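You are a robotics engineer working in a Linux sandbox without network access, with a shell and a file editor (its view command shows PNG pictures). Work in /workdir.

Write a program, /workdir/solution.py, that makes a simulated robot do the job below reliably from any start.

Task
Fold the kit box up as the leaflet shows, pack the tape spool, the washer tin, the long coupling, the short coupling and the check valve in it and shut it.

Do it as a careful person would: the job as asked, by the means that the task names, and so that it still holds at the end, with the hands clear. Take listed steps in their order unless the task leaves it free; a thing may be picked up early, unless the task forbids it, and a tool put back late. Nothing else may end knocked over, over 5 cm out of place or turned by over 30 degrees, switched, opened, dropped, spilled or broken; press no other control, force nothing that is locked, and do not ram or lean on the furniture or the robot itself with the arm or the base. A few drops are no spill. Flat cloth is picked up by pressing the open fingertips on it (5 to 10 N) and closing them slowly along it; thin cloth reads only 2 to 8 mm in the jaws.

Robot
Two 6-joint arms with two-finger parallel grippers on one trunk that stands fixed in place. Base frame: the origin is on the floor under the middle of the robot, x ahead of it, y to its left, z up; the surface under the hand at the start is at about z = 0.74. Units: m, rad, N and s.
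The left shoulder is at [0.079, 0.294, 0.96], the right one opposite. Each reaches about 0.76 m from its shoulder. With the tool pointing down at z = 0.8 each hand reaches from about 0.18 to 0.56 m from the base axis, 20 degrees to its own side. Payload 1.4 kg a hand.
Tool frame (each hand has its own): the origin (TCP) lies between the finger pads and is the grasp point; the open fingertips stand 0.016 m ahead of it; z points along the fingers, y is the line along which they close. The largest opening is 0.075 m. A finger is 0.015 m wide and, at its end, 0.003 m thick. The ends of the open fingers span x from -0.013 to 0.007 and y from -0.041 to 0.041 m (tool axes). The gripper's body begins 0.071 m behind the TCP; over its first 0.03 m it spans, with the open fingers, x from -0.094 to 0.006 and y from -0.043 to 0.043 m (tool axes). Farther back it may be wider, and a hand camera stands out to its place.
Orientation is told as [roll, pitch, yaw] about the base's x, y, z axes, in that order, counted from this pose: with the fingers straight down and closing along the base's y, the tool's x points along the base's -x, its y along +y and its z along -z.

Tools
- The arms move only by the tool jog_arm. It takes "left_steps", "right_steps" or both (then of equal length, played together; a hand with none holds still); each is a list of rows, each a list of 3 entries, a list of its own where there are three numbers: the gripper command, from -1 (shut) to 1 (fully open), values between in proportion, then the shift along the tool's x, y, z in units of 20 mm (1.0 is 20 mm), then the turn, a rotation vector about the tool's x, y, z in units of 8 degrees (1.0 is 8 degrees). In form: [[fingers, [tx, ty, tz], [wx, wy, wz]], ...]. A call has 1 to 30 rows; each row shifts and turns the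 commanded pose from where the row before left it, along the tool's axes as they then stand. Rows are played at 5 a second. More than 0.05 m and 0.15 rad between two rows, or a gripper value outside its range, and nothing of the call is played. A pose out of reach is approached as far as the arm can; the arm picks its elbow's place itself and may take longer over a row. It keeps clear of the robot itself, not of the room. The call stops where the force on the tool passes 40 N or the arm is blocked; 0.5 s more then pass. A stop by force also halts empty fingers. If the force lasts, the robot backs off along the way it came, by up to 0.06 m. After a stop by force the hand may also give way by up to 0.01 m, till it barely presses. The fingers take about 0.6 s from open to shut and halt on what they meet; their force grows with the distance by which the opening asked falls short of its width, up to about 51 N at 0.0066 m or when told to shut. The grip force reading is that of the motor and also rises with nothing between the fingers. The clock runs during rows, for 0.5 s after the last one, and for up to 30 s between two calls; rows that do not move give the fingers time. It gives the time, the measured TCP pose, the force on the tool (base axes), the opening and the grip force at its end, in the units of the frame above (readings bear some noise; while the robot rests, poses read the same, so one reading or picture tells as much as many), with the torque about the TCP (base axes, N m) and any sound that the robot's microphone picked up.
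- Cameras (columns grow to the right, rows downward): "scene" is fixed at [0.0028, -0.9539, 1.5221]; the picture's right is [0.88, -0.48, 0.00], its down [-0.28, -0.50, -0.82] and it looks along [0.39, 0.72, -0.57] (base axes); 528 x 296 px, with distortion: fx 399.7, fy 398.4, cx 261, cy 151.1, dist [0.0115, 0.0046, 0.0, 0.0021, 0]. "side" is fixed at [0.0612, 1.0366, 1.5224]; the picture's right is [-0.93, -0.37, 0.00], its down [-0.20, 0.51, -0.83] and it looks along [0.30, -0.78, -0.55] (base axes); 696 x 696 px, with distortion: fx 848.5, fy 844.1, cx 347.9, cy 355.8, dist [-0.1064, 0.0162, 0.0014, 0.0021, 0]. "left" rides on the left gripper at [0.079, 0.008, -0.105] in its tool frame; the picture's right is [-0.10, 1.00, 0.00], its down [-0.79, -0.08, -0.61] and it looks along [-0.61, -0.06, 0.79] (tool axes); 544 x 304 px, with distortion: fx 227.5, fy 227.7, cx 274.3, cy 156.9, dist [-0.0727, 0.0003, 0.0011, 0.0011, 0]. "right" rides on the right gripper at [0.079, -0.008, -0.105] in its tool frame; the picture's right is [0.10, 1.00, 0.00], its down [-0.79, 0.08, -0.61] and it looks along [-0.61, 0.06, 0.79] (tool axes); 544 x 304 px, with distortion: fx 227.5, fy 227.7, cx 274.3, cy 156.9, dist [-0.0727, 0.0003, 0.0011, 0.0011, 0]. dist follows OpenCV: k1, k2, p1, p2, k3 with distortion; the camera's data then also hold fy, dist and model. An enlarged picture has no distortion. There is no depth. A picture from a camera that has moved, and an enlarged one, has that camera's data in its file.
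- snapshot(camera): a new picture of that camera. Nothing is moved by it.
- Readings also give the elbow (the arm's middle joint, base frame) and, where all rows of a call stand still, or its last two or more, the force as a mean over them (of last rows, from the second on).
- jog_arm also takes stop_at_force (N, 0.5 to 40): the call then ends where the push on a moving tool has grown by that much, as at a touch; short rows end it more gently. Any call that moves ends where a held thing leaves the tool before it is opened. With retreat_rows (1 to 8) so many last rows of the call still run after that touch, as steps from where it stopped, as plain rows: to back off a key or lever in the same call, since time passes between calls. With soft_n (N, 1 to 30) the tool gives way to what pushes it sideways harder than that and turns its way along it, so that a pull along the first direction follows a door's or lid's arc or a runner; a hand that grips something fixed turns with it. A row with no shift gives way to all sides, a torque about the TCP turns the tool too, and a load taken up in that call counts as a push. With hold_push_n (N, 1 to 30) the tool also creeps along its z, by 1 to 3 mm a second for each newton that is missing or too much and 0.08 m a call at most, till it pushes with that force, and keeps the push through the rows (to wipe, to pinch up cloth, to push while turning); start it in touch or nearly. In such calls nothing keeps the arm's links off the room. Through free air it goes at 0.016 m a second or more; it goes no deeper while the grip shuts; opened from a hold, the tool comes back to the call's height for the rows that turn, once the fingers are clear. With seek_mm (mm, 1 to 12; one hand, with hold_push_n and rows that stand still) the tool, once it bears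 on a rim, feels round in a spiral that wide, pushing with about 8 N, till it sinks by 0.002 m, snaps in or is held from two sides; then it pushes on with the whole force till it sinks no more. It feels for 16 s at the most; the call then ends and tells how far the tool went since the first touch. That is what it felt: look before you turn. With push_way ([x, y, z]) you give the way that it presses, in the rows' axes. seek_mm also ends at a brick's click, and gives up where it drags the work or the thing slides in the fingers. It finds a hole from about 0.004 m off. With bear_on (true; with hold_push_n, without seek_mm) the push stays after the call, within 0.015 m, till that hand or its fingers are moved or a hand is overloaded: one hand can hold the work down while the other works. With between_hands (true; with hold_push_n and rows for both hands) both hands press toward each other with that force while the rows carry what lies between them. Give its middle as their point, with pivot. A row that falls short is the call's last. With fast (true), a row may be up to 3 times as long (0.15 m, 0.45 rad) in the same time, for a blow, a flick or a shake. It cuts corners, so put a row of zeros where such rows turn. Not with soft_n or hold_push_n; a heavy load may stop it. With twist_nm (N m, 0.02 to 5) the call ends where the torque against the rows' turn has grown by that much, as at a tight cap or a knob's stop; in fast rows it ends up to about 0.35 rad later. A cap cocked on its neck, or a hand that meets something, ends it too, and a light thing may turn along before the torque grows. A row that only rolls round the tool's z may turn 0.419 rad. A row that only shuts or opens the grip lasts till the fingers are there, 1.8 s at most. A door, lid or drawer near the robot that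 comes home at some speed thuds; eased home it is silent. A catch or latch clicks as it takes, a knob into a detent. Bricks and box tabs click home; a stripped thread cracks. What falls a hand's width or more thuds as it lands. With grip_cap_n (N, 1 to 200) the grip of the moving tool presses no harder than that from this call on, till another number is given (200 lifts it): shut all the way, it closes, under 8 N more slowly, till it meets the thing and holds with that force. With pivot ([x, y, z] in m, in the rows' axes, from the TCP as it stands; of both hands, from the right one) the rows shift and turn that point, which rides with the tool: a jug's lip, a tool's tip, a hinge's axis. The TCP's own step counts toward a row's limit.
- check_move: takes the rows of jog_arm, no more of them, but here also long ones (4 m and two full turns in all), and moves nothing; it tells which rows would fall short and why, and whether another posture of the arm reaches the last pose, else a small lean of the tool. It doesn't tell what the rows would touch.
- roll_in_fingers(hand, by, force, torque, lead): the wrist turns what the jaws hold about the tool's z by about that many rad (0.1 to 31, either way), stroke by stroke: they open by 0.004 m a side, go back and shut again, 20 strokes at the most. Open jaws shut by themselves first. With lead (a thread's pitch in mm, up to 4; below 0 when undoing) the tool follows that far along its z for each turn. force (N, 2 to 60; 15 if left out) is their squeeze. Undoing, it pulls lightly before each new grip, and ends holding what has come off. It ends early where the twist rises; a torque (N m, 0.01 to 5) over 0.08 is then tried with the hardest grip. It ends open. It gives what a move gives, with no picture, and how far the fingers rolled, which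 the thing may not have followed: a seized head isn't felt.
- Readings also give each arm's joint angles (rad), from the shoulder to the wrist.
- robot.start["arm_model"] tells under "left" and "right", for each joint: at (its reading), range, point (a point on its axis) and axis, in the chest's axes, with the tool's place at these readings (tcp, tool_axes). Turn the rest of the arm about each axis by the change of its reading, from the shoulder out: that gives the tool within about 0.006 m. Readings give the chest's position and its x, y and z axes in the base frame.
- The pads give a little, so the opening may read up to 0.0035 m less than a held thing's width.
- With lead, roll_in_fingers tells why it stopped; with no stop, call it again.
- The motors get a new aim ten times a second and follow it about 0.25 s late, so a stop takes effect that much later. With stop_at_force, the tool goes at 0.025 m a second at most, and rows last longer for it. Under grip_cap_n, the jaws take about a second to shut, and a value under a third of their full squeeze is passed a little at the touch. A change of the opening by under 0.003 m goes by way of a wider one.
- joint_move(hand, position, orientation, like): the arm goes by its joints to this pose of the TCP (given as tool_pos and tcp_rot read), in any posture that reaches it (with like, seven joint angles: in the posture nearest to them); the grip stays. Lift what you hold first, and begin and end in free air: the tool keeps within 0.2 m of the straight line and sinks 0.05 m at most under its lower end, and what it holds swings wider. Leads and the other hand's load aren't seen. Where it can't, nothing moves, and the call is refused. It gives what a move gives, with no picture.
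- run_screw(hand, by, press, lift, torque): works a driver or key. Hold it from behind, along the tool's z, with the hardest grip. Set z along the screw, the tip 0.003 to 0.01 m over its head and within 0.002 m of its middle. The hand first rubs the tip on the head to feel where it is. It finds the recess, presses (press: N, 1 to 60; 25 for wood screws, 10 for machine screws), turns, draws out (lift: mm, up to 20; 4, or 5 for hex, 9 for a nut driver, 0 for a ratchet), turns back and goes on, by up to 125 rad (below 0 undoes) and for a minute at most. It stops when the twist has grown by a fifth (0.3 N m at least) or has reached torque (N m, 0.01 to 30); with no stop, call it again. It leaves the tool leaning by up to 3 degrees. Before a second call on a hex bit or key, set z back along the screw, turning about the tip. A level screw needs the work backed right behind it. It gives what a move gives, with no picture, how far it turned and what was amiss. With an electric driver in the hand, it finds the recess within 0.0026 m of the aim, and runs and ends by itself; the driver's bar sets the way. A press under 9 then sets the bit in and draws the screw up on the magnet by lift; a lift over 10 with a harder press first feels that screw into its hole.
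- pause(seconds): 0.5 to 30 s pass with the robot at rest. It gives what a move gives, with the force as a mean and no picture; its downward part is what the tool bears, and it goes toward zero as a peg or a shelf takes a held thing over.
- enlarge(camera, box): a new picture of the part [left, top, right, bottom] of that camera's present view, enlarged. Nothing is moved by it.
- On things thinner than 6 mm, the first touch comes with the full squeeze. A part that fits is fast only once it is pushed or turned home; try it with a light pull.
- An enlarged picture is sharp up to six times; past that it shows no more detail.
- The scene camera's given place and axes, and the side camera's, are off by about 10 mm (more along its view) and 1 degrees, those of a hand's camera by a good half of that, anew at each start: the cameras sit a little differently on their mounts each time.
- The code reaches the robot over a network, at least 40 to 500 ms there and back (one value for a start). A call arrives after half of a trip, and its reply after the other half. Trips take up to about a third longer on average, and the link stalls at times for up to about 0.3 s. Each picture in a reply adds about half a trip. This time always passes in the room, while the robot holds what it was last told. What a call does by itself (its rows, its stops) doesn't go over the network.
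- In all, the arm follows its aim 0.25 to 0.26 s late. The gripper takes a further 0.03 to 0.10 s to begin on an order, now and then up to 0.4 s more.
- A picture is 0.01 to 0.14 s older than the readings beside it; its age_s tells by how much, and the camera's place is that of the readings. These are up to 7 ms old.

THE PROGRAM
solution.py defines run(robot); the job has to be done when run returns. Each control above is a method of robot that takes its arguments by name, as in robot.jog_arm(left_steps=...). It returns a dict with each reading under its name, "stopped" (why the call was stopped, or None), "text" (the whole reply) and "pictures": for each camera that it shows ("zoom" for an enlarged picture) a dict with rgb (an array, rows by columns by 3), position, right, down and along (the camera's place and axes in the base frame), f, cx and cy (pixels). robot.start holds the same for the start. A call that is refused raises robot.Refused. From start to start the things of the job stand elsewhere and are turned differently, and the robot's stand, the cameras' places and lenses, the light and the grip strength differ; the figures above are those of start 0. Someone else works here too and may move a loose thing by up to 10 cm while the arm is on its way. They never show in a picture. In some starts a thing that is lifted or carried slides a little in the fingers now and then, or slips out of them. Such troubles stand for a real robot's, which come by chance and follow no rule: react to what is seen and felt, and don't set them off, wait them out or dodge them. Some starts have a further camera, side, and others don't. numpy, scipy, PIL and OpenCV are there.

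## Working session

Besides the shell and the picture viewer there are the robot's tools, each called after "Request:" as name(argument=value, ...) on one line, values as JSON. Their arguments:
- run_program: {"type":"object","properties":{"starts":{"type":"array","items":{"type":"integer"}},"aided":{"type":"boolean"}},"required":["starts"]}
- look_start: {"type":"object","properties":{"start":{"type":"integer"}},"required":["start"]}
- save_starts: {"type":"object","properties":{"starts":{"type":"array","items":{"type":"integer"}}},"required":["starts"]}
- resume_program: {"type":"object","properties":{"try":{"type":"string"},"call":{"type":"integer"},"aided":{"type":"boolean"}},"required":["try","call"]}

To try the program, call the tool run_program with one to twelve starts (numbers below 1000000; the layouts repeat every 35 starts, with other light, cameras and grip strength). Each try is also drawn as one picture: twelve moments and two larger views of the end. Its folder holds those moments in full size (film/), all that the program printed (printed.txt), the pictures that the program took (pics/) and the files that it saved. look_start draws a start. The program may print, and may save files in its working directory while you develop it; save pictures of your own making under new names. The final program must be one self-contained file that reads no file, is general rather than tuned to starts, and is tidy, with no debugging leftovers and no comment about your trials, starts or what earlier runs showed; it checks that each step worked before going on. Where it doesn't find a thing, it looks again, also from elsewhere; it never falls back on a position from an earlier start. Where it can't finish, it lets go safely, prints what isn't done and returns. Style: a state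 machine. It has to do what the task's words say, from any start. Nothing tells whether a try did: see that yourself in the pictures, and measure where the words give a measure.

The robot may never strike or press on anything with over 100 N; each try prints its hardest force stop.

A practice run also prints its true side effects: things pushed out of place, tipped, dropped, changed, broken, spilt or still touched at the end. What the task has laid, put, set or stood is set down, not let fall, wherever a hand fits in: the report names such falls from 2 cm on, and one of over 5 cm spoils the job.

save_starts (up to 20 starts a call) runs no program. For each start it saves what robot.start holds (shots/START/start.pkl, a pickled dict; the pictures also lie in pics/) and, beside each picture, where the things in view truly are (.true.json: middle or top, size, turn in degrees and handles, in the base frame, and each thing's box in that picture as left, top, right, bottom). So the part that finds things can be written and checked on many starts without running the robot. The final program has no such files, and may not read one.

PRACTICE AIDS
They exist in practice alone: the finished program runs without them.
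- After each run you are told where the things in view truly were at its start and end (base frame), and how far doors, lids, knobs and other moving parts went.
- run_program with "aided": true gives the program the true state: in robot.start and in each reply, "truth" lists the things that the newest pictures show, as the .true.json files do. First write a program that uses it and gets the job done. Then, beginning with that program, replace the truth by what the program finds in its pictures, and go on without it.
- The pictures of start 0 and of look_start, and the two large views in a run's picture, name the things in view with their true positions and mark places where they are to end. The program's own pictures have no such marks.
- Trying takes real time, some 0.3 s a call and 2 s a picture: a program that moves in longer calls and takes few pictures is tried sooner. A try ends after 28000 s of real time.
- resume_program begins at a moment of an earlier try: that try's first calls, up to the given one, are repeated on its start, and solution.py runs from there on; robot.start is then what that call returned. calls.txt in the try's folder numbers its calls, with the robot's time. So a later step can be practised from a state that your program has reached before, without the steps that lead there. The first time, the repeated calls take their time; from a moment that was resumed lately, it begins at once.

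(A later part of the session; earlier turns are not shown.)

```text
start 23: the program ran to its end; ended at 3042 s after 1201 calls; force stops 0; side effects: none; picture: runs/084_start23/film.png
truly, at the start (base frame, m): kit box middle [0.333, -0.092, 0.741], turned -22.0 degrees; tape spool middle [0.231, 0.2, 0.748], turned 105.0 degrees; kit box inside top [0.333, -0.09, 0.743], turned -22.0 degrees; washer tin middle [0.512, 0.478, 0.75], turned -69.0 degrees; long coupling middle [0.405, -0.307, 0.761], turned -74.0 degrees; short coupling middle [0.19, 0.054, 0.754], turned -52.0 degrees; check valve middle [0.351, -0.405, 0.752], turned -83.0 degrees; kit box left lid wing middle [0.308, 0.135, 0.741], turned to 0.0 degrees (shut 90.0, open 0.0); kit box front wall middle [0.295, -0.187, 0.741], turned to -0.0 degrees (shut 90.0, open 0.0); kit box left back ear middle [0.261, 0.046, 0.741], turned to 0.0 degrees (shut 90.0, open 0.0); kit box right front ear middle [0.404, -0.23, 0.741], turned to -0.0 degrees (shut 90.0, open 0.0); kit box lid middle [0.406, 0.093, 0.741], turned to 0.0 degrees (shut 90.0, open 0.0); kit box right side middle [0.442, -0.135, 0.741], turned to 0.0 degrees (shut 90.0, open 0.0); kit box wall top middle [0.285, -0.214, 0.741], turned to -0.0 degrees (shut 90.0, open 0.0); kit box back wall middle [0.37, 0.003, 0.741], turned to -0.0 degrees (shut 90.0, open 0.0); kit box inner wall middle [0.274, -0.241, 0.741], turned to -0.0 degrees (shut 90.0, open 0.0)
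truly, at the end (base frame, m): kit box middle [0.333, -0.092, 0.741], turned -22.0 degrees; tape spool middle [0.231, 0.2, 0.748], turned 105.0 degrees; kit box inside top [0.333, -0.09, 0.743], turned -22.0 degrees; washer tin middle [0.512, 0.478, 0.75], turned -69.0 degrees; long coupling middle [0.405, -0.307, 0.761], turned -74.0 degrees; short coupling middle [0.19, 0.054, 0.754], turned -52.0 degrees; check valve middle [0.351, -0.405, 0.752], turned -83.0 degrees; kit box inner wall middle [0.274, -0.241, 0.741], turned to -0.0 degrees (shut 90.0, open 0.0); kit box right front ear middle [0.404, -0.23, 0.741], turned to -0.0 degrees (shut 90.0, open 0.0); kit box wall top middle [0.285, -0.214, 0.741], turned to -0.0 degrees (shut 90.0, open 0.0); kit box front wall middle [0.295, -0.187, 0.741], turned to -0.0 degrees (shut 90.0, open 0.0); kit box lid flap middle [0.44, 0.179, 0.741], turned to 0.0 degrees (shut 90.0, open 0.0); kit box left lid wing middle [0.308, 0.135, 0.741], turned to 0.0 degrees (shut 90.0, open 0.0); kit box right side middle [0.442, -0.135, 0.741], turned to 0.0 degrees (shut 90.0, open 0.0); kit box left front ear middle [0.186, -0.145, 0.741], turned to -0.0 degrees (shut 90.0, open 0.0); kit box lid middle [0.406, 0.093, 0.741], turned to 0.0 degrees (shut 90.0, open 0.0)
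truly, parts that move: kit box left lid wing turns from 90 (shut) to 0 (open) degrees: 0 at the start, 0 to 0 on the way, 0 at the end; kit box front wall turns from 90 (shut) to 0 (open) degrees: -0 at the start, -0 to -0 on the way, -0 at the end; kit box left back ear turns from 90 (shut) to 0 (open) degrees: 0 at the start, 0 to 0 on the way, 0 at the end; kit box right front ear turns from 90 (shut) to 0 (open) degrees: -0 at the start, -0 to -0 on the way, -0 at the end; kit box lid turns from 90 (shut) to 0 (open) degrees: 0 at the start, 0 to 0 on the way, 0 at the end; kit box right side turns from 90 (shut) to 0 (open) degrees: 0 at the start, 0 to 0 on the way, 0 at the end; kit box wall top turns from 90 (shut) to 0 (open) degrees: -0 at the start, -0 to -0 on the way, -0 at the end; kit box back wall turns from 90 (shut) to 0 (open) degrees: -0 at the start, -0 to -0 on the way, -0 at the end
While clearing room to fold: the tape spool is out of reach.
While clearing room to fold: the tape spool is out of reach.
While clearing room to fold: the tape spool is out of reach.
While clearing room to fold: a part is nowhere to be seen.
While clearing room to fold: a part is nowhere to be seen.
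While clearing room to fold: a part is nowhere to be seen.
While clearing room to fold: a part is nowhere to be seen.
While clearing room to fold: a part is nowhere to be seen.
While clearing room to fold: a part is nowhere to be seen.
While clearing room to fold: a part is nowhere to be seen.
While clearing room to fold: a part is nowhere to be seen.
While clearing room to fold: a part is nowhere to be seen.
While clearing room to fold: a part is nowhere to be seen.
While clearing room to fold: a part is nowhere to be seen.
While clearing room to fold: a part is nowhere to be seen.
While clearing room to fold: a part is nowhere to be seen.
Not done: clearing room to fold; creasing the side walls; standing the side walls up; folding the ears in; creasing the front wall; rolling the front wall over; creasing the lid's wings and flap; standing the lid's wings and flap up; creasing the back wall; packing the parts; checking the contents; shutting the lid; pressing the front wall home.

start 24: the program ran to its end; ended at 1541 s after 643 calls; force stops 0; side effects: none; picture: runs/084_start24/film.png
truly, at the start (base frame, m): kit box middle [0.499, -0.097, 0.741], turned -35.0 degrees; tape spool middle [0.494, 0.309, 0.748], turned -68.0 degrees; kit box inside top [0.5, -0.095, 0.743], turned -35.0 degrees; washer tin middle [0.425, 0.193, 0.75], turned 145.0 degrees; long coupling middle [0.634, -0.548, 0.761], turned -23.0 degrees; short coupling middle [0.455, -0.568, 0.754], turned -7.0 degrees; check valve middle [0.557, -0.385, 0.752], turned -149.0 degrees; kit box left side middle [0.403, -0.03, 0.741], turned to 0.0 degrees (shut 90.0, open 0.0); kit box left front ear middle [0.344, -0.114, 0.741], turned to -0.0 degrees (shut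 90.0, open 0.0); kit box left back ear middle [0.461, 0.054, 0.741], turned to 0.0 degrees (shut 90.0, open 0.0); kit box left lid wing middle [0.527, 0.13, 0.741], turned to 0.0 degrees (shut 90.0, open 0.0); kit box front wall middle [0.44, -0.181, 0.741], turned to -0.0 degrees (shut 90.0, open 0.0); kit box wall top middle [0.424, -0.204, 0.741], turned to -0.0 degrees (shut 90.0, open 0.0); kit box back wall middle [0.557, -0.013, 0.741], turned to -0.0 degrees (shut 90.0, open 0.0); kit box inner wall middle [0.407, -0.228, 0.741], turned to -0.0 degrees (shut 90.0, open 0.0); kit box lid middle [0.613, 0.067, 0.741], turned to 0.0 degrees (shut 90.0, open 0.0)
truly, at the end (base frame, m): kit box middle [0.384, -0.051, 0.741], turned 1.0 degrees; tape spool middle [0.344, -0.073, 0.751], turned -22.0 degrees; kit box inside top [0.384, -0.049, 0.743], turned 1.0 degrees; washer tin middle [0.428, -0.078, 0.753], turned 97.0 degrees; long coupling middle [0.373, -0.027, 0.764], turned 24.0 degrees; short coupling middle [0.431, -0.023, 0.757], turned 107.0 degrees; check valve middle [0.335, -0.021, 0.755], turned -33.0 degrees; kit box wall top middle [0.386, -0.124, 0.793], turned to 83.8 degrees (shut 90.0, open 0.0); kit box left front ear middle [0.323, -0.125, 0.767], turned to 89.6 degrees (shut 90.0, open 0.0); kit box front wall middle [0.386, -0.128, 0.767], turned to 89.5 degrees (shut 90.0, open 0.0); kit box inner wall middle [0.385, -0.121, 0.768], turned to 95.9 degrees (shut 90.0, open 0.0); kit box lid flap middle [0.385, -0.116, 0.766], turned to 84.4 degrees (shut 90.0, open 0.0); kit box right front ear middle [0.448, -0.123, 0.767], turned to 89.6 degrees (shut 90.0, open 0.0); kit box lid middle [0.384, -0.044, 0.79], turned to 94.7 degrees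 (shut 90.0, open 0.0); kit box left side middle [0.293, -0.052, 0.767], turned to 89.9 degrees (shut 90.0, open 0.0); kit box left lid wing middle [0.298, -0.047, 0.77], turned to 91.7 degrees (shut 90.0, open 0.0)
truly, parts that move: kit box left side turns from 90 (shut) to 0 (open) degrees: 0 at the start, 0 to 161.3 on the way, 89.9 at the end; kit box left front ear turns from 90 (shut) to 0 (open) degrees: -0 at the start, -78.8 to 149.9 on the way, 89.6 at the end; kit box left back ear turns from 90 (shut) to 0 (open) degrees: 0 at the start, -78.8 to 167.3 on the way, 89.5 at the end; kit box left lid wing turns from 90 (shut) to 0 (open) degrees: 0 at the start, 0 to 172 on the way, 91.7 at the end; kit box front wall turns from 90 (shut) to 0 (open) degrees: -0 at the start, -0.1 to 91.4 on the way, 89.5 at the end; kit box wall top turns from 90 (shut) to 0 (open) degrees: -0 at the start, -0 to 97.6 on the way, 83.8 at the end; kit box back wall turns from 90 (shut) to 0 (open) degrees: -0 at the start, -1.4 to 90.5 on the way, 87.7 at the end; kit box inner wall turns from 90 (shut) to 0 (open) degrees: -0 at the start, -0 to 109.6 on the way, 95.9 at the end
The box is folded, packed and shut.

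start 25: the program ran to its end; ended at 1447 s after 630 calls; force stops 0; side effects: none; picture: runs/084_start25/film.png
truly, at the start (base frame, m): kit box middle [0.378, -0.179, 0.741], turned -16.0 degrees; tape spool middle [0.556, 0.319, 0.748], turned -84.0 degrees; kit box inside top [0.379, -0.177, 0.743], turned -16.0 degrees; washer tin middle [0.3, 0.165, 0.75], turned -17.0 degrees; long coupling middle [0.436, -0.462, 0.761], turned 27.0 degrees; short coupling middle [0.56, -0.32, 0.754], turned -163.0 degrees; check valve middle [0.384, -0.497, 0.752], turned 162.0 degrees; kit box left lid wing middle [0.331, 0.045, 0.741], turned to 0.0 degrees (shut 90.0, open 0.0); kit box left back ear middle [0.293, -0.049, 0.741], turned to 0.0 degrees (shut 90.0, open 0.0); kit box lid middle [0.432, 0.013, 0.741], turned to 0.0 degrees (shut 90.0, open 0.0); kit box inner wall middle [0.335, -0.332, 0.741], turned to -0.0 degrees (shut 90.0, open 0.0); kit box wall top middle [0.342, -0.305, 0.741], turned to -0.0 degrees (shut 90.0, open 0.0); kit box back wall middle [0.406, -0.08, 0.741], turned to -0.0 degrees (shut 90.0, open 0.0); kit box left side middle [0.265, -0.147, 0.741], turned to -0.0 degrees (shut 90.0, open 0.0); kit box front wall middle [0.35, -0.277, 0.741], turned to -0.0 degrees (shut 90.0, open 0.0); kit box left front ear middle [0.238, -0.246, 0.741], turned to -0.0 degrees (shut 90.0, open 0.0)
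truly, at the end (base frame, m): kit box middle [0.385, -0.044, 0.741], turned 1.0 degrees; tape spool middle [0.345, -0.067, 0.751], turned -36.0 degrees; kit box inside top [0.385, -0.042, 0.743], turned 1.0 degrees; washer tin middle [0.429, -0.07, 0.753], turned -29.0 degrees; short coupling middle [0.434, -0.016, 0.757], turned -69.0 degrees; check valve middle [0.339, -0.012, 0.755], turned -38.0 degrees; kit box wall top middle [0.386, -0.117, 0.793], turned to 83.2 degrees (shut 90.0, open 0.0); kit box left front ear middle [0.324, -0.118, 0.767], turned to 89.6 degrees (shut 90.0, open 0.0); kit box front wall middle [0.386, -0.121, 0.767], turned to 89.6 degrees (shut 90.0, open 0.0); kit box inner wall middle [0.386, -0.114, 0.768], turned to 97.2 degrees (shut 90.0, open 0.0); kit box lid flap middle [0.386, -0.11, 0.766], turned to 83.7 degrees (shut 90.0, open 0.0); kit box right front ear middle [0.449, -0.116, 0.767], turned to 89.6 degrees (shut 90.0, open 0.0); kit box left side middle [0.293, -0.046, 0.767], turned to 89.7 degrees (shut 90.0, open 0.0); kit box lid middle [0.385, -0.037, 0.79], turned to 94.6 degrees (shut 90.0, open 0.0); kit box left lid wing middle [0.298, -0.041, 0.77], turned to 91.3 degrees (shut 90.0, open 0.0); kit box back wall middle [0.383, 0.034, 0.767], turned to 87.7 degrees (shut 90.0, open 0.0)
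truly, parts that move: kit box left lid wing turns from 90 (shut) to 0 (open) degrees: 0 at the start, 0 to 172 on the way, 91.3 at the end; kit box left back ear turns from 90 (shut) to 0 (open) degrees: 0 at the start, -78.9 to 167.8 on the way, 89.7 at the end; kit box lid turns from 90 (shut) to 0 (open) degrees: 0 at the start, -0.8 to 95 on the way, 94.6 at the end; kit box inner wall turns from 90 (shut) to 0 (open) degrees: -0 at the start, -0 to 112.7 on the way, 97.2 at the end; kit box wall top turns from 90 (shut) to 0 (open) degrees: -0 at the start, -0 to 93 on the way, 83.2 at the end; kit box back wall turns from 90 (shut) to 0 (open) degrees: -0 at the start, -1.5 to 90.5 on the way, 87.7 at the end; kit box left side turns from 90 (shut) to 0 (open) degrees: -0 at the start, -0 to 161.5 on the way, 89.7 at the end; kit box front wall turns from 90 (shut) to 0 (open) degrees: -0 at the start, -0.1 to 91.6 on the way, 89.6 at the end
The box is folded, packed and shut.

start 26: the program ran to its end; ended at 1500 s after 589 calls; force stops 1, the hardest at 40 N; side effects: none; picture: runs/084_start26/film.png
truly, at the start (base frame, m): kit box middle [0.416, -0.148, 0.741], turned -3.0 degrees; tape spool middle [0.251, 0.027, 0.748], turned 108.0 degrees; kit box inside top [0.416, -0.147, 0.743], turned -3.0 degrees; washer tin middle [0.437, 0.261, 0.75], turned 26.0 degrees; long coupling middle [0.508, -0.384, 0.761], turned 14.0 degrees; short coupling middle [0.564, -0.358, 0.754], turned -167.0 degrees; check valve middle [0.389, -0.367, 0.752], turned -117.0 degrees; kit box left back ear middle [0.304, -0.041, 0.741], turned to 0.0 degrees (shut 90.0, open 0.0); kit box left lid wing middle [0.32, 0.059, 0.741], turned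 to 0.0 degrees (shut 90.0, open 0.0); kit box left side middle [0.299, -0.143, 0.741], turned to 0.0 degrees (shut 90.0, open 0.0); kit box back wall middle [0.421, -0.046, 0.741], turned to -0.0 degrees (shut 90.0, open 0.0); kit box lid middle [0.426, 0.051, 0.741], turned to 0.0 degrees (shut 90.0, open 0.0); kit box lid flap middle [0.43, 0.143, 0.741], turned to 0.0 degrees (shut 90.0, open 0.0); kit box left front ear middle [0.294, -0.245, 0.741], turned to -0.0 degrees (shut 90.0, open 0.0); kit box right lid wing middle [0.532, 0.049, 0.741], turned to 0.0 degrees (shut 90.0, open 0.0); kit box right back ear middle [0.538, -0.052, 0.741], turned to 0.0 degrees (shut 90.0, open 0.0)
truly, at the end (base frame, m): kit box middle [0.389, -0.044, 0.741], turned 1.0 degrees; tape spool middle [0.346, -0.065, 0.751], turned -129.0 degrees; kit box inside top [0.389, -0.042, 0.743], turned 1.0 degrees; washer tin middle [0.432, -0.065, 0.753], turned -30.0 degrees; long coupling middle [0.38, -0.016, 0.764], turned 52.0 degrees; short coupling middle [0.435, -0.011, 0.757], turned -72.0 degrees; check valve middle [0.336, -0.009, 0.755], turned 3.0 degrees; kit box wall top middle [0.391, -0.117, 0.793], turned to 84.2 degrees (shut 90.0, open 0.0); kit box left front ear middle [0.329, -0.118, 0.767], turned to 89.6 degrees (shut 90.0, open 0.0); kit box front wall middle [0.391, -0.12, 0.767], turned to 89.5 degrees (shut 90.0, open 0.0); kit box inner wall middle [0.391, -0.113, 0.768], turned to 95.5 degrees (shut 90.0, open 0.0); kit box lid flap middle [0.391, -0.109, 0.765], turned to 84.3 degrees (shut 90.0, open 0.0); kit box right front ear middle [0.453, -0.116, 0.767], turned to 89.6 degrees (shut 90.0, open 0.0); kit box left side middle [0.298, -0.045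, 0.767], turned to 89.9 degrees (shut 90.0, open 0.0); kit box left lid wing middle [0.303, -0.041, 0.77], turned to 92.4 degrees (shut 90.0, open 0.0); kit box lid middle [0.389, -0.037, 0.789], turned to 94.8 degrees (shut 90.0, open 0.0)
truly, parts that move: kit box left back ear turns from 90 (shut) to 0 (open) degrees: 0 at the start, -78.5 to 166.7 on the way, 89.5 at the end; kit box left lid wing turns from 90 (shut) to 0 (open) degrees: 0 at the start, 0 to 172 on the way, 92.4 at the end; kit box left side turns from 90 (shut) to 0 (open) degrees: 0 at the start, 0 to 161.2 on the way, 89.9 at the end; kit box back wall turns from 90 (shut) to 0 (open) degrees: -0 at the start, -1.5 to 90.5 on the way, 87.7 at the end; kit box lid turns from 90 (shut) to 0 (open) degrees: 0 at the start, -0.8 to 94.9 on the way, 94.8 at the end; kit box lid flap turns from 90 (shut) to 0 (open) degrees: 0 at the start, 0 to 115.6 on the way, 84.3 at the end; kit box left front ear turns from 90 (shut) to 0 (open) degrees: -0 at the start, -78.6 to 149.4 on the way, 89.6 at the end; kit box right lid wing turns from 90 (shut) to 0 (open) degrees: 0 at the start, 0 to 172 on the way, 92.4 at the end
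The box is folded, packed and shut.

start 27: the program ran to its end; ended at 5288 s after 2088 calls; force stops 0; side effects: none; picture: runs/084_start27/film.png
truly, at the start (base frame, m): kit box middle [0.348, -0.034, 0.741], turned 12.0 degrees; tape spool middle [0.499, 0.268, 0.748], turned 60.0 degrees; kit box inside top [0.348, -0.033, 0.743], turned 12.0 degrees; washer tin middle [0.28, 0.385, 0.75], turned -53.0 degrees; long coupling middle [0.274, -0.372, 0.761], turned 8.0 degrees; short coupling middle [0.206, -0.246, 0.754], turned 87.0 degrees; check valve middle [0.442, -0.273, 0.752], turned 81.0 degrees; kit box back wall middle [0.327, 0.066, 0.741], turned to -0.0 degrees (shut 90.0, open 0.0); kit box lid middle [0.307, 0.161, 0.741], turned to 0.0 degrees (shut 90.0, open 0.0); kit box inner wall middle [0.381, -0.19, 0.741], turned to -0.0 degrees (shut 90.0, open 0.0); kit box wall top middle [0.375, -0.163, 0.741], turned to -0.0 degrees (shut 90.0, open 0.0); kit box left front ear middle [0.255, -0.159, 0.741], turned to -0.0 degrees (shut 90.0, open 0.0); kit box front wall middle [0.369, -0.134, 0.741], turned to -0.0 degrees (shut 90.0, open 0.0); kit box left back ear middle [0.212, 0.041, 0.741], turned to 0.0 degrees (shut 90.0, open 0.0); kit box right back ear middle [0.441, 0.09, 0.741], turned to 0.0 degrees (shut 90.0, open 0.0); kit box left lid wing middle [0.202, 0.142, 0.741], turned to 0.0 degrees (shut 90.0, open 0.0)
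truly, at the end (base frame, m): kit box middle [0.348, -0.034, 0.741], turned 12.0 degrees; tape spool middle [0.497, 0.386, 0.748], turned 76.0 degrees; kit box inside top [0.348, -0.033, 0.743], turned 12.0 degrees; washer tin middle [0.28, 0.385, 0.75], turned -53.0 degrees; long coupling middle [0.274, -0.372, 0.761], turned 8.0 degrees; short coupling middle [0.206, -0.246, 0.754], turned 87.0 degrees; check valve middle [0.438, -0.386, 0.752], turned 65.0 degrees; kit box lid flap middle [0.287, 0.251, 0.741], turned to 0.0 degrees (shut 90.0, open 0.0); kit box inner wall middle [0.381, -0.19, 0.741], turned to -0.0 degrees (shut 90.0, open 0.0); kit box right lid wing middle [0.41, 0.186, 0.741], turned to 0.0 degrees (shut 90.0, open 0.0); kit box lid middle [0.307, 0.161, 0.741], turned to 0.0 degrees (shut 90.0, open 0.0); kit box wall top middle [0.375, -0.163, 0.741], turned to -0.0 degrees (shut 90.0, open 0.0); kit box left front ear middle [0.255, -0.159, 0.741], turned to -0.0 degrees (shut 90.0, open 0.0); kit box front wall middle [0.369, -0.134, 0.741], turned to -0.0 degrees (shut 90.0, open 0.0); kit box left lid wing middle [0.202, 0.142, 0.741], turned to 0.0 degrees (shut 90.0, open 0.0); kit box back wall middle [0.327, 0.066, 0.741], turned to -0.0 degrees (shut 90.0, open 0.0)
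truly, parts that move: kit box back wall turns from 90 (shut) to 0 (open) degrees: -0 at the start, -0 to -0 on the way, -0 at the end; kit box lid turns from 90 (shut) to 0 (open) degrees: 0 at the start, 0 to 0 on the way, 0 at the end; kit box inner wall turns from 90 (shut) to 0 (open) degrees: -0 at the start, -0 to -0 on the way, -0 at the end; kit box wall top turns from 90 (shut) to 0 (open) degrees: -0 at the start, -0 to -0 on the way, -0 at the end; kit box left front ear turns from 90 (shut) to 0 (open) degrees: -0 at the start, -0 to -0 on the way, -0 at the end; kit box front wall turns from 90 (shut) to 0 (open) degrees: -0 at the start, -0 to -0 on the way, -0 at the end; kit box left back ear turns from 90 (shut) to 0 (open) degrees: 0 at the start, 0 to 0 on the way, 0 at the end; kit box right back ear turns from 90 (shut) to 0 (open) degrees: 0 at the start, 0 to 0 on the way, 0 at the end
While clearing room to fold: the short coupling is out of reach.
While clearing room to fold: the short coupling is out of reach.
While clearing room to fold: the short coupling is out of reach.
While clearing room to fold: the short coupling is out of reach.
While clearing room to fold: the short coupling is out of reach.
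While clearing room to fold: the short coupling is out of reach.
While clearing room to fold: the short coupling can't be made out.
While clearing room to fold: the short coupling can't be made out.
While clearing room to fold: a part is nowhere to be seen.
While clearing room to fold: the short coupling is out of reach.
While clearing room to fold: the short coupling is out of reach.
While clearing room to fold: the short coupling can't be made out.
While clearing room to fold: the short coupling is out of reach.
While clearing room to fold: the short coupling can't be made out.
Not done: clearing room to fold; creasing the side walls; standing the side walls up; folding the ears in; creasing the front wall; rolling the front wall over; creasing the lid's wings and flap; standing the lid's wings and flap up; creasing the back wall; packing the parts; checking the contents; shutting the lid; pressing the front wall home.

start 28: the program ran to its end; ended at 3290 s after 1237 calls; force stops 0; side effects: none; picture: runs/084_start28/film.png
truly, at the start (base frame, m): kit box middle [0.365, -0.08, 0.741], turned 178.0 degrees; tape spool middle [0.235, 0.333, 0.748], turned -130.0 degrees; kit box inside top [0.365, -0.082, 0.743], turned 178.0 degrees; washer tin middle [0.236, 0.155, 0.75], turned 113.0 degrees; long coupling middle [0.233, -0.494, 0.761], turned 83.0 degrees; short coupling middle [0.601, -0.392, 0.754], turned 174.0 degrees; check valve middle [0.52, -0.378, 0.752], turned 112.0 degrees; kit box right front ear middle [0.252, 0.027, 0.741], turned to -0.0 degrees (shut 90.0, open 0.0); kit box front wall middle [0.369, 0.022, 0.741], turned to -0.0 degrees (shut 90.0, open 0.0); kit box right side middle [0.248, -0.075,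 0.741], turned to 0.0 degrees (shut 90.0, open 0.0); kit box wall top middle [0.37, 0.051, 0.741], turned to -0.0 degrees (shut 90.0, open 0.0); kit box inner wall middle [0.371, 0.079, 0.741], turned to -0.0 degrees (shut 90.0, open 0.0); kit box right lid wing middle [0.25, -0.278, 0.741], turned to 0.0 degrees (shut 90.0, open 0.0); kit box lid middle [0.357, -0.279, 0.741], turned to 0.0 degrees (shut 90.0, open 0.0); kit box right back ear middle [0.244, -0.177, 0.741], turned to 0.0 degrees (shut 90.0, open 0.0); kit box lid flap middle [0.353, -0.372, 0.741], turned to 0.0 degrees (shut 90.0, open 0.0)
truly, at the end (base frame, m): kit box middle [0.365, -0.08, 0.741], turned 178.0 degrees; tape spool middle [0.235, 0.333, 0.748], turned -130.0 degrees; kit box inside top [0.365, -0.082, 0.743], turned 178.0 degrees; washer tin middle [0.236, 0.155, 0.75], turned 113.0 degrees; long coupling middle [0.233, -0.494, 0.761], turned 83.0 degrees; short coupling middle [0.601, -0.392, 0.754], turned 174.0 degrees; check valve middle [0.52, -0.378, 0.752], turned 112.0 degrees; kit box lid flap middle [0.353, -0.372, 0.741], turned to 0.0 degrees (shut 90.0, open 0.0); kit box lid middle [0.357, -0.279, 0.741], turned to 0.0 degrees (shut 90.0, open 0.0); kit box right lid wing middle [0.25, -0.278, 0.741], turned to 0.0 degrees (shut 90.0, open 0.0); kit box left lid wing middle [0.463, -0.287, 0.741], turned to 0.0 degrees (shut 90.0, open 0.0); kit box back wall middle [0.361, -0.182, 0.741], turned to -0.0 degrees (shut 90.0, open 0.0); kit box right back ear middle [0.244, -0.177, 0.741], turned to 0.0 degrees (shut 90.0, open 0.0); kit box left back ear middle [0.478, -0.187, 0.741], turned to 0.0 degrees (shut 90.0, open 0.0); kit box inner wall middle [0.371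, 0.079, 0.741], turned to -0.0 degrees (shut 90.0, open 0.0); kit box right side middle [0.248, -0.075, 0.741], turned to 0.0 degrees (shut 90.0, open 0.0)
truly, parts that move: kit box right front ear turns from 90 (shut) to 0 (open) degrees: -0 at the start, -0 to -0 on the way, -0 at the end; kit box front wall turns from 90 (shut) to 0 (open) degrees: -0 at the start, -0 to -0 on the way, -0 at the end; kit box right side turns from 90 (shut) to 0 (open) degrees: 0 at the start, 0 to 0 on the way, 0 at the end; kit box wall top turns from 90 (shut) to 0 (open) degrees: -0 at the start, -0 to -0 on the way, -0 at the end; kit box inner wall turns from 90 (shut) to 0 (open) degrees: -0 at the start, -0 to -0 on the way, -0 at the end; kit box right lid wing turns from 90 (shut) to 0 (open) degrees: 0 at the start, 0 to 0 on the way, 0 at the end; kit box lid turns from 90 (shut) to 0 (open) degrees: 0 at the start, 0 to 0 on the way, 0 at the end; kit box right back ear turns from 90 (shut) to 0 (open) degrees: 0 at the start, 0 to 0 on the way, 0 at the end
While clearing room to fold: the tape spool is out of reach.
While clearing room to fold: the tape spool is out of reach.
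While clearing room to fold: the tape spool is out of reach.
While clearing room to fold: a part is nowhere to be seen.
While clearing room to fold: a part is nowhere to be seen.
While clearing room to fold: a part is nowhere to be seen.
While clearing room to fold: a part is nowhere to be seen.
While clearing room to fold: a part is nowhere to be seen.
While clearing room to fold: a part is nowhere to be seen.
While clearing room to fold: a part is nowhere to be seen.
While clearing room to fold: a part is nowhere to be seen.
While clearing room to fold: a part is nowhere to be seen.
While clearing room to fold: a part is nowhere to be seen.
While clearing room to fold: a part is nowhere to be seen.
While clearing room to fold: a part is nowhere to be seen.
While clearing room to fold: a part is nowhere to be seen.
Not done: clearing room to fold; creasing the side walls; standing the side walls up; folding the ears in; creasing the front wall; rolling the front wall over; creasing the lid's wings and flap; standing the lid's wings and flap up; creasing the back wall; packing the parts; checking the contents; shutting the lid; pressing the front wall home.

start 29: the program ran to its end; ended at 2318 s after 927 calls; force stops 0; side effects: none; picture: runs/084_start29/film.png
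truly, at the start (base frame, m): kit box middle [0.369, -0.096, 0.741], turned 3.0 degrees; tape spool middle [0.203, 0.168, 0.748], turned 34.0 degrees; kit box inside top [0.369, -0.095, 0.743], turned 3.0 degrees; washer tin middle [0.254, 0.263, 0.75], turned 115.0 degrees; long coupling middle [0.199, -0.213, 0.761], turned -142.0 degrees; short coupling middle [0.303, -0.335, 0.754], turned -29.0 degrees; check valve middle [0.254, -0.273, 0.752], turned 114.0 degrees; kit box left back ear middle [0.247, 0.0, 0.741], turned to 0.0 degrees (shut 90.0, open 0.0); kit box inner wall middle [0.376, -0.256, 0.741], turned to -0.0 degrees (shut 90.0, open 0.0); kit box left lid wing middle [0.253, 0.101, 0.741], turned to 0.0 degrees (shut 90.0, open 0.0); kit box wall top middle [0.375, -0.227, 0.741], turned to -0.0 degrees (shut 90.0, open 0.0); kit box back wall middle [0.364, 0.006, 0.741], turned to -0.0 degrees (shut 90.0, open 0.0); kit box front wall middle [0.374, -0.198, 0.741], turned to -0.0 degrees (shut 90.0, open 0.0); kit box lid middle [0.36, 0.103, 0.741], turned to 0.0 degrees (shut 90.0, open 0.0); kit box left front ear middle [0.257, -0.204, 0.741], turned to -0.0 degrees (shut 90.0, open 0.0); kit box left side middle [0.252, -0.102, 0.741], turned to 0.0 degrees (shut 90.0, open 0.0)
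truly, at the end (base frame, m): kit box middle [0.369, -0.096, 0.741], turned 3.0 degrees; tape spool middle [0.203, 0.168, 0.748], turned 34.0 degrees; kit box inside top [0.369, -0.095, 0.743], turned 3.0 degrees; washer tin middle [0.298, 0.386, 0.75], turned -133.0 degrees; long coupling middle [0.199, -0.213, 0.761], turned -142.0 degrees; short coupling middle [0.298, -0.387, 0.754], turned -69.0 degrees; check valve middle [0.185, -0.27, 0.752], turned 114.0 degrees; kit box inner wall middle [0.376, -0.256, 0.741], turned to -0.0 degrees (shut 90.0, open 0.0); kit box wall top middle [0.375, -0.227, 0.741], turned to -0.0 degrees (shut 90.0, open 0.0); kit box lid flap middle [0.355, 0.195, 0.741], turned to 0.0 degrees (shut 90.0, open 0.0); kit box front wall middle [0.374, -0.198, 0.741], turned to -0.0 degrees (shut 90.0, open 0.0); kit box left front ear middle [0.257, -0.204, 0.741], turned to -0.0 degrees (shut 90.0, open 0.0); kit box right front ear middle [0.491, -0.193, 0.741], turned to -0.0 degrees (shut 90.0, open 0.0); kit box lid middle [0.36, 0.103, 0.741], turned to 0.0 degrees (shut 90.0, open 0.0); kit box left lid wing middle [0.253, 0.101, 0.741], turned to 0.0 degrees (shut 90.0, open 0.0); kit box left side middle [0.252, -0.102, 0.741], turned to 0.0 degrees (shut 90.0, open 0.0)
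truly, parts that move: kit box left back ear turns from 90 (shut) to 0 (open) degrees: 0 at the start, 0 to 0 on the way, 0 at the end; kit box inner wall turns from 90 (shut) to 0 (open) degrees: -0 at the start, -0 to -0 on the way, -0 at the end; kit box left lid wing turns from 90 (shut) to 0 (open) degrees: 0 at the start, 0 to 0 on the way, 0 at the end; kit box wall top turns from 90 (shut) to 0 (open) degrees: -0 at the start, -0 to -0 on the way, -0 at the end; kit box back wall turns from 90 (shut) to 0 (open) degrees: -0 at the start, -0 to -0 on the way, -0 at the end; kit box front wall turns from 90 (shut) to 0 (open) degrees: -0 at the start, -0 to -0 on the way, -0 at the end; kit box lid turns from 90 (shut) to 0 (open) degrees: 0 at the start, 0 to 0 on the way, 0 at the end; kit box left front ear turns from 90 (shut) to 0 (open) degrees: -0 at the start, -0 to -0 on the way, -0 at the end
While clearing room to fold: the check valve isn't in the fingers.
While clearing room to fold: the check valve can't be made out.
While clearing room to fold: the long coupling is out of reach.
While clearing room to fold: the tape spool is out of reach.
While clearing room to fold: the tape spool is out of reach.
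While clearing room to fold: the tape spool is out of reach.
While clearing room to fold: the tape spool is out of reach.
While clearing room to fold: a part is nowhere to be seen.
While clearing room to fold: a part is nowhere to be seen.
While clearing room to fold: a part is nowhere to be seen.
While clearing room to fold: a part is nowhere to be seen.
While clearing room to fold: a part is nowhere to be seen.
While clearing room to fold: a part is nowhere to be seen.
While clearing room to fold: a part is nowhere to be seen.
Not done: clearing room to fold; creasing the side walls; standing the side walls up; folding the ears in; creasing the front wall; rolling the front wall over; creasing the lid's wings and flap; standing the lid's wings and flap up; creasing the back wall; packing the parts; checking the contents; shutting the lid; pressing the front wall home.

start 30: the program ran to its end; ended at 165 s after 80 calls; force stops 0; side effects: none; picture: runs/084_start30/film.png
truly, at the start (base frame, m): kit box middle [0.343, 0.144, 0.741], turned 156.0 degrees; tape spool middle [0.522, 0.373, 0.748], turned 112.0 degrees; kit box inside top [0.343, 0.143, 0.743], turned 156.0 degrees; washer tin middle [0.34, 0.44, 0.75], turned -33.0 degrees; long coupling middle [0.425, -0.278, 0.761], turned -56.0 degrees; short coupling middle [0.513, -0.133, 0.754], turned 49.0 degrees; check valve middle [0.296, -0.195, 0.752], turned 110.0 degrees; kit box left lid wing middle [0.358, -0.084, 0.741], turned to 0.0 degrees (shut 90.0, open 0.0); kit box front wall middle [0.385, 0.238, 0.741], turned to -0.0 degrees (shut 90.0, open 0.0); kit box wall top middle [0.397, 0.264, 0.741], turned to -0.0 degrees (shut 90.0, open 0.0); kit box lid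 middle [0.262, -0.037, 0.741], turned to -0.0 degrees (shut 90.0, open 0.0); kit box lid flap middle [0.224, -0.122, 0.741], turned to 0.0 degrees (shut 90.0, open 0.0); kit box right front ear middle [0.278, 0.286, 0.741], turned to -0.0 degrees (shut 90.0, open 0.0); kit box right side middle [0.236, 0.192, 0.741], turned to -0.0 degrees (shut 90.0, open 0.0); kit box inner wall middle [0.409, 0.29, 0.741], turned to -0.0 degrees (shut 90.0, open 0.0); kit box left back ear middle [0.409, 0.004, 0.741], turned to 0.0 degrees (shut 90.0, open 0.0)
truly, at the end (base frame, m): kit box middle [0.343, 0.144, 0.741], turned 156.0 degrees; tape spool middle [0.522, 0.373, 0.748], turned 112.0 degrees; kit box inside top [0.343, 0.143, 0.743], turned 156.0 degrees; washer tin middle [0.34, 0.44, 0.75], turned -33.0 degrees; long coupling middle [0.425, -0.278, 0.761], turned -56.0 degrees; short coupling middle [0.513, -0.133, 0.754], turned 49.0 degrees; check valve middle [0.296, -0.195, 0.752], turned 110.0 degrees; kit box right front ear middle [0.278, 0.286, 0.741], turned to -0.0 degrees (shut 90.0, open 0.0); kit box inner wall middle [0.409, 0.29, 0.741], turned to -0.0 degrees (shut 90.0, open 0.0); kit box wall top middle [0.397, 0.264, 0.741], turned to -0.0 degrees (shut 90.0, open 0.0); kit box front wall middle [0.385, 0.238, 0.741], turned to -0.0 degrees (shut 90.0, open 0.0); kit box right side middle [0.236, 0.192, 0.741], turned to -0.0 degrees (shut 90.0, open 0.0); kit box left front ear middle [0.492, 0.19, 0.741], turned to -0.0 degrees (shut 90.0, open 0.0); kit box lid flap middle [0.224, -0.122, 0.741], turned to 0.0 degrees (shut 90.0, open 0.0); kit box left lid wing middle [0.358, -0.084, 0.741], turned to 0.0 degrees (shut 90.0, open 0.0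); kit box left side middle [0.45, 0.097, 0.741], turned to -0.0 degrees (shut 90.0, open 0.0)
truly, parts that move: kit box left lid wing turns from 90 (shut) to 0 (open) degrees: 0 at the start, 0 to 0 on the way, 0 at the end; kit box front wall turns from 90 (shut) to 0 (open) degrees: -0 at the start, -0 to -0 on the way, -0 at the end; kit box wall top turns from 90 (shut) to 0 (open) degrees: -0 at the start, -0 to -0 on the way, -0 at the end; kit box lid turns from 90 (shut) to 0 (open) degrees: -0 at the start, -0 to -0 on the way, -0 at the end; kit box lid flap turns from 90 (shut) to 0 (open) degrees: 0 at the start, 0 to 0 on the way, 0 at the end; kit box right front ear turns from 90 (shut) to 0 (open) degrees: -0 at the start, -0 to -0 on the way, -0 at the end; kit box right side turns from 90 (shut) to 0 (open) degrees: -0 at the start, -0 to -0 on the way, -0 at the end; kit box inner wall turns from 90 (shut) to 0 (open) degrees: -0 at the start, -0 to -0 on the way, -0 at the end
While finding the box and the parts: a move fell short.
While finding the box and the parts: a move fell short.
While finding the box and the parts: a move fell short.
Not done: finding the box and the parts; clearing room to fold; creasing the side walls; standing the side walls up; folding the ears in; creasing the front wall; rolling the front wall over; creasing the lid's wings and flap; standing the lid's wings and flap up; creasing the back wall; packing the parts; checking the contents; shutting the lid; pressing the front wall home.

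start 31: the program ran to its end; ended at 1732 s after 689 calls; force stops 0; side effects: none; picture: runs/084_start31/film.png
truly, at the start (base frame, m): kit box middle [0.462, 0.112, 0.741], turned 164.0 degrees; tape spool middle [0.293, 0.256, 0.748], turned -17.0 degrees; kit box inside top [0.462, 0.11, 0.743], turned 164.0 degrees; washer tin middle [0.371, 0.335, 0.75], turned -2.0 degrees; long coupling middle [0.465, -0.363, 0.761], turned 127.0 degrees; short coupling middle [0.289, -0.131, 0.754], turned -135.0 degrees; check valve middle [0.484, -0.236, 0.752], turned 28.0 degrees; kit box right side middle [0.35, 0.144, 0.741], turned to 0.0 degrees (shut 90.0, open 0.0); kit box right lid wing middle [0.304, -0.053, 0.741], turned to 0.0 degrees (shut 90.0, open 0.0); kit box right front ear middle [0.379, 0.243, 0.741], turned to -0.0 degrees (shut 90.0, open 0.0); kit box lid middle [0.407, -0.08, 0.741], turned to 0.0 degrees (shut 90.0, open 0.0); kit box lid flap middle [0.381, -0.168, 0.741], turned to 0.0 degrees (shut 90.0, open 0.0); kit box right back ear middle [0.322, 0.047, 0.741], turned to 0.0 degrees (shut 90.0, open 0.0); kit box front wall middle [0.491, 0.21, 0.741], turned to -0.0 degrees (shut 90.0, open 0.0); kit box back wall middle [0.434, 0.013, 0.741], turned to -0.0 degrees (shut 90.0, open 0.0); kit box wall top middle [0.499, 0.238, 0.741], turned to -0.0 degrees (shut 90.0, open 0.0)
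truly, at the end (base frame, m): kit box middle [0.386, 0.042, 0.741], turned 179.0 degrees; tape spool middle [0.345, 0.064, 0.751], turned -7.0 degrees; kit box inside top [0.386, 0.04, 0.743], turned 179.0 degrees; washer tin middle [0.425, 0.064, 0.753], turned -144.0 degrees; long coupling middle [0.379, 0.01, 0.764], turned 120.0 degrees; short coupling middle [0.429, 0.006, 0.757], turned -95.0 degrees; check valve middle [0.334, 0.006, 0.755], turned 106.0 degrees; kit box wall top middle [0.387, 0.116, 0.793], turned to 84.6 degrees (shut 90.0, open 0.0); kit box right front ear middle [0.325, 0.117, 0.767], turned to 89.6 degrees (shut 90.0, open 0.0); kit box front wall middle [0.387, 0.119, 0.767], turned to 89.5 degrees (shut 90.0, open 0.0); kit box inner wall middle [0.387, 0.112, 0.768], turned to 95.3 degrees (shut 90.0, open 0.0); kit box lid flap middle [0.387, 0.108, 0.766], turned to 84.4 degrees (shut 90.0, open 0.0); kit box left front ear middle [0.449, 0.114, 0.767], turned to 89.6 degrees (shut 90.0, open 0.0); kit box right side middle [0.294, 0.044, 0.767], turned to 90.0 degrees (shut 90.0, open 0.0); kit box lid middle [0.386, 0.035, 0.79], turned to 94.5 degrees (shut 90.0, open 0.0); kit box right lid wing middle [0.3, 0.039, 0.77], turned to 92.6 degrees (shut 90.0, open 0.0)
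truly, parts that move: kit box right side turns from 90 (shut) to 0 (open) degrees: 0 at the start, 0 to 161.4 on the way, 90 at the end; kit box right lid wing turns from 90 (shut) to 0 (open) degrees: 0 at the start, 0 to 172 on the way, 92.6 at the end; kit box right front ear turns from 90 (shut) to 0 (open) degrees: -0 at the start, -78.8 to 150 on the way, 89.6 at the end; kit box lid turns from 90 (shut) to 0 (open) degrees: 0 at the start, -0.6 to 95 on the way, 94.5 at the end; kit box lid flap turns from 90 (shut) to 0 (open) degrees: 0 at the start, 0 to 113.9 on the way, 84.4 at the end; kit box right back ear turns from 90 (shut) to 0 (open) degrees: 0 at the start, -78.9 to 167.4 on the way, 89.5 at the end; kit box front wall turns from 90 (shut) to 0 (open) degrees: -0 at the start, -0.1 to 90.8 on the way, 89.5 at the end; kit box back wall turns from 90 (shut) to 0 (open) degrees: -0 at the start, -1.4 to 90.5 on the way, 87.7 at the end
The box is folded, packed and shut.
```

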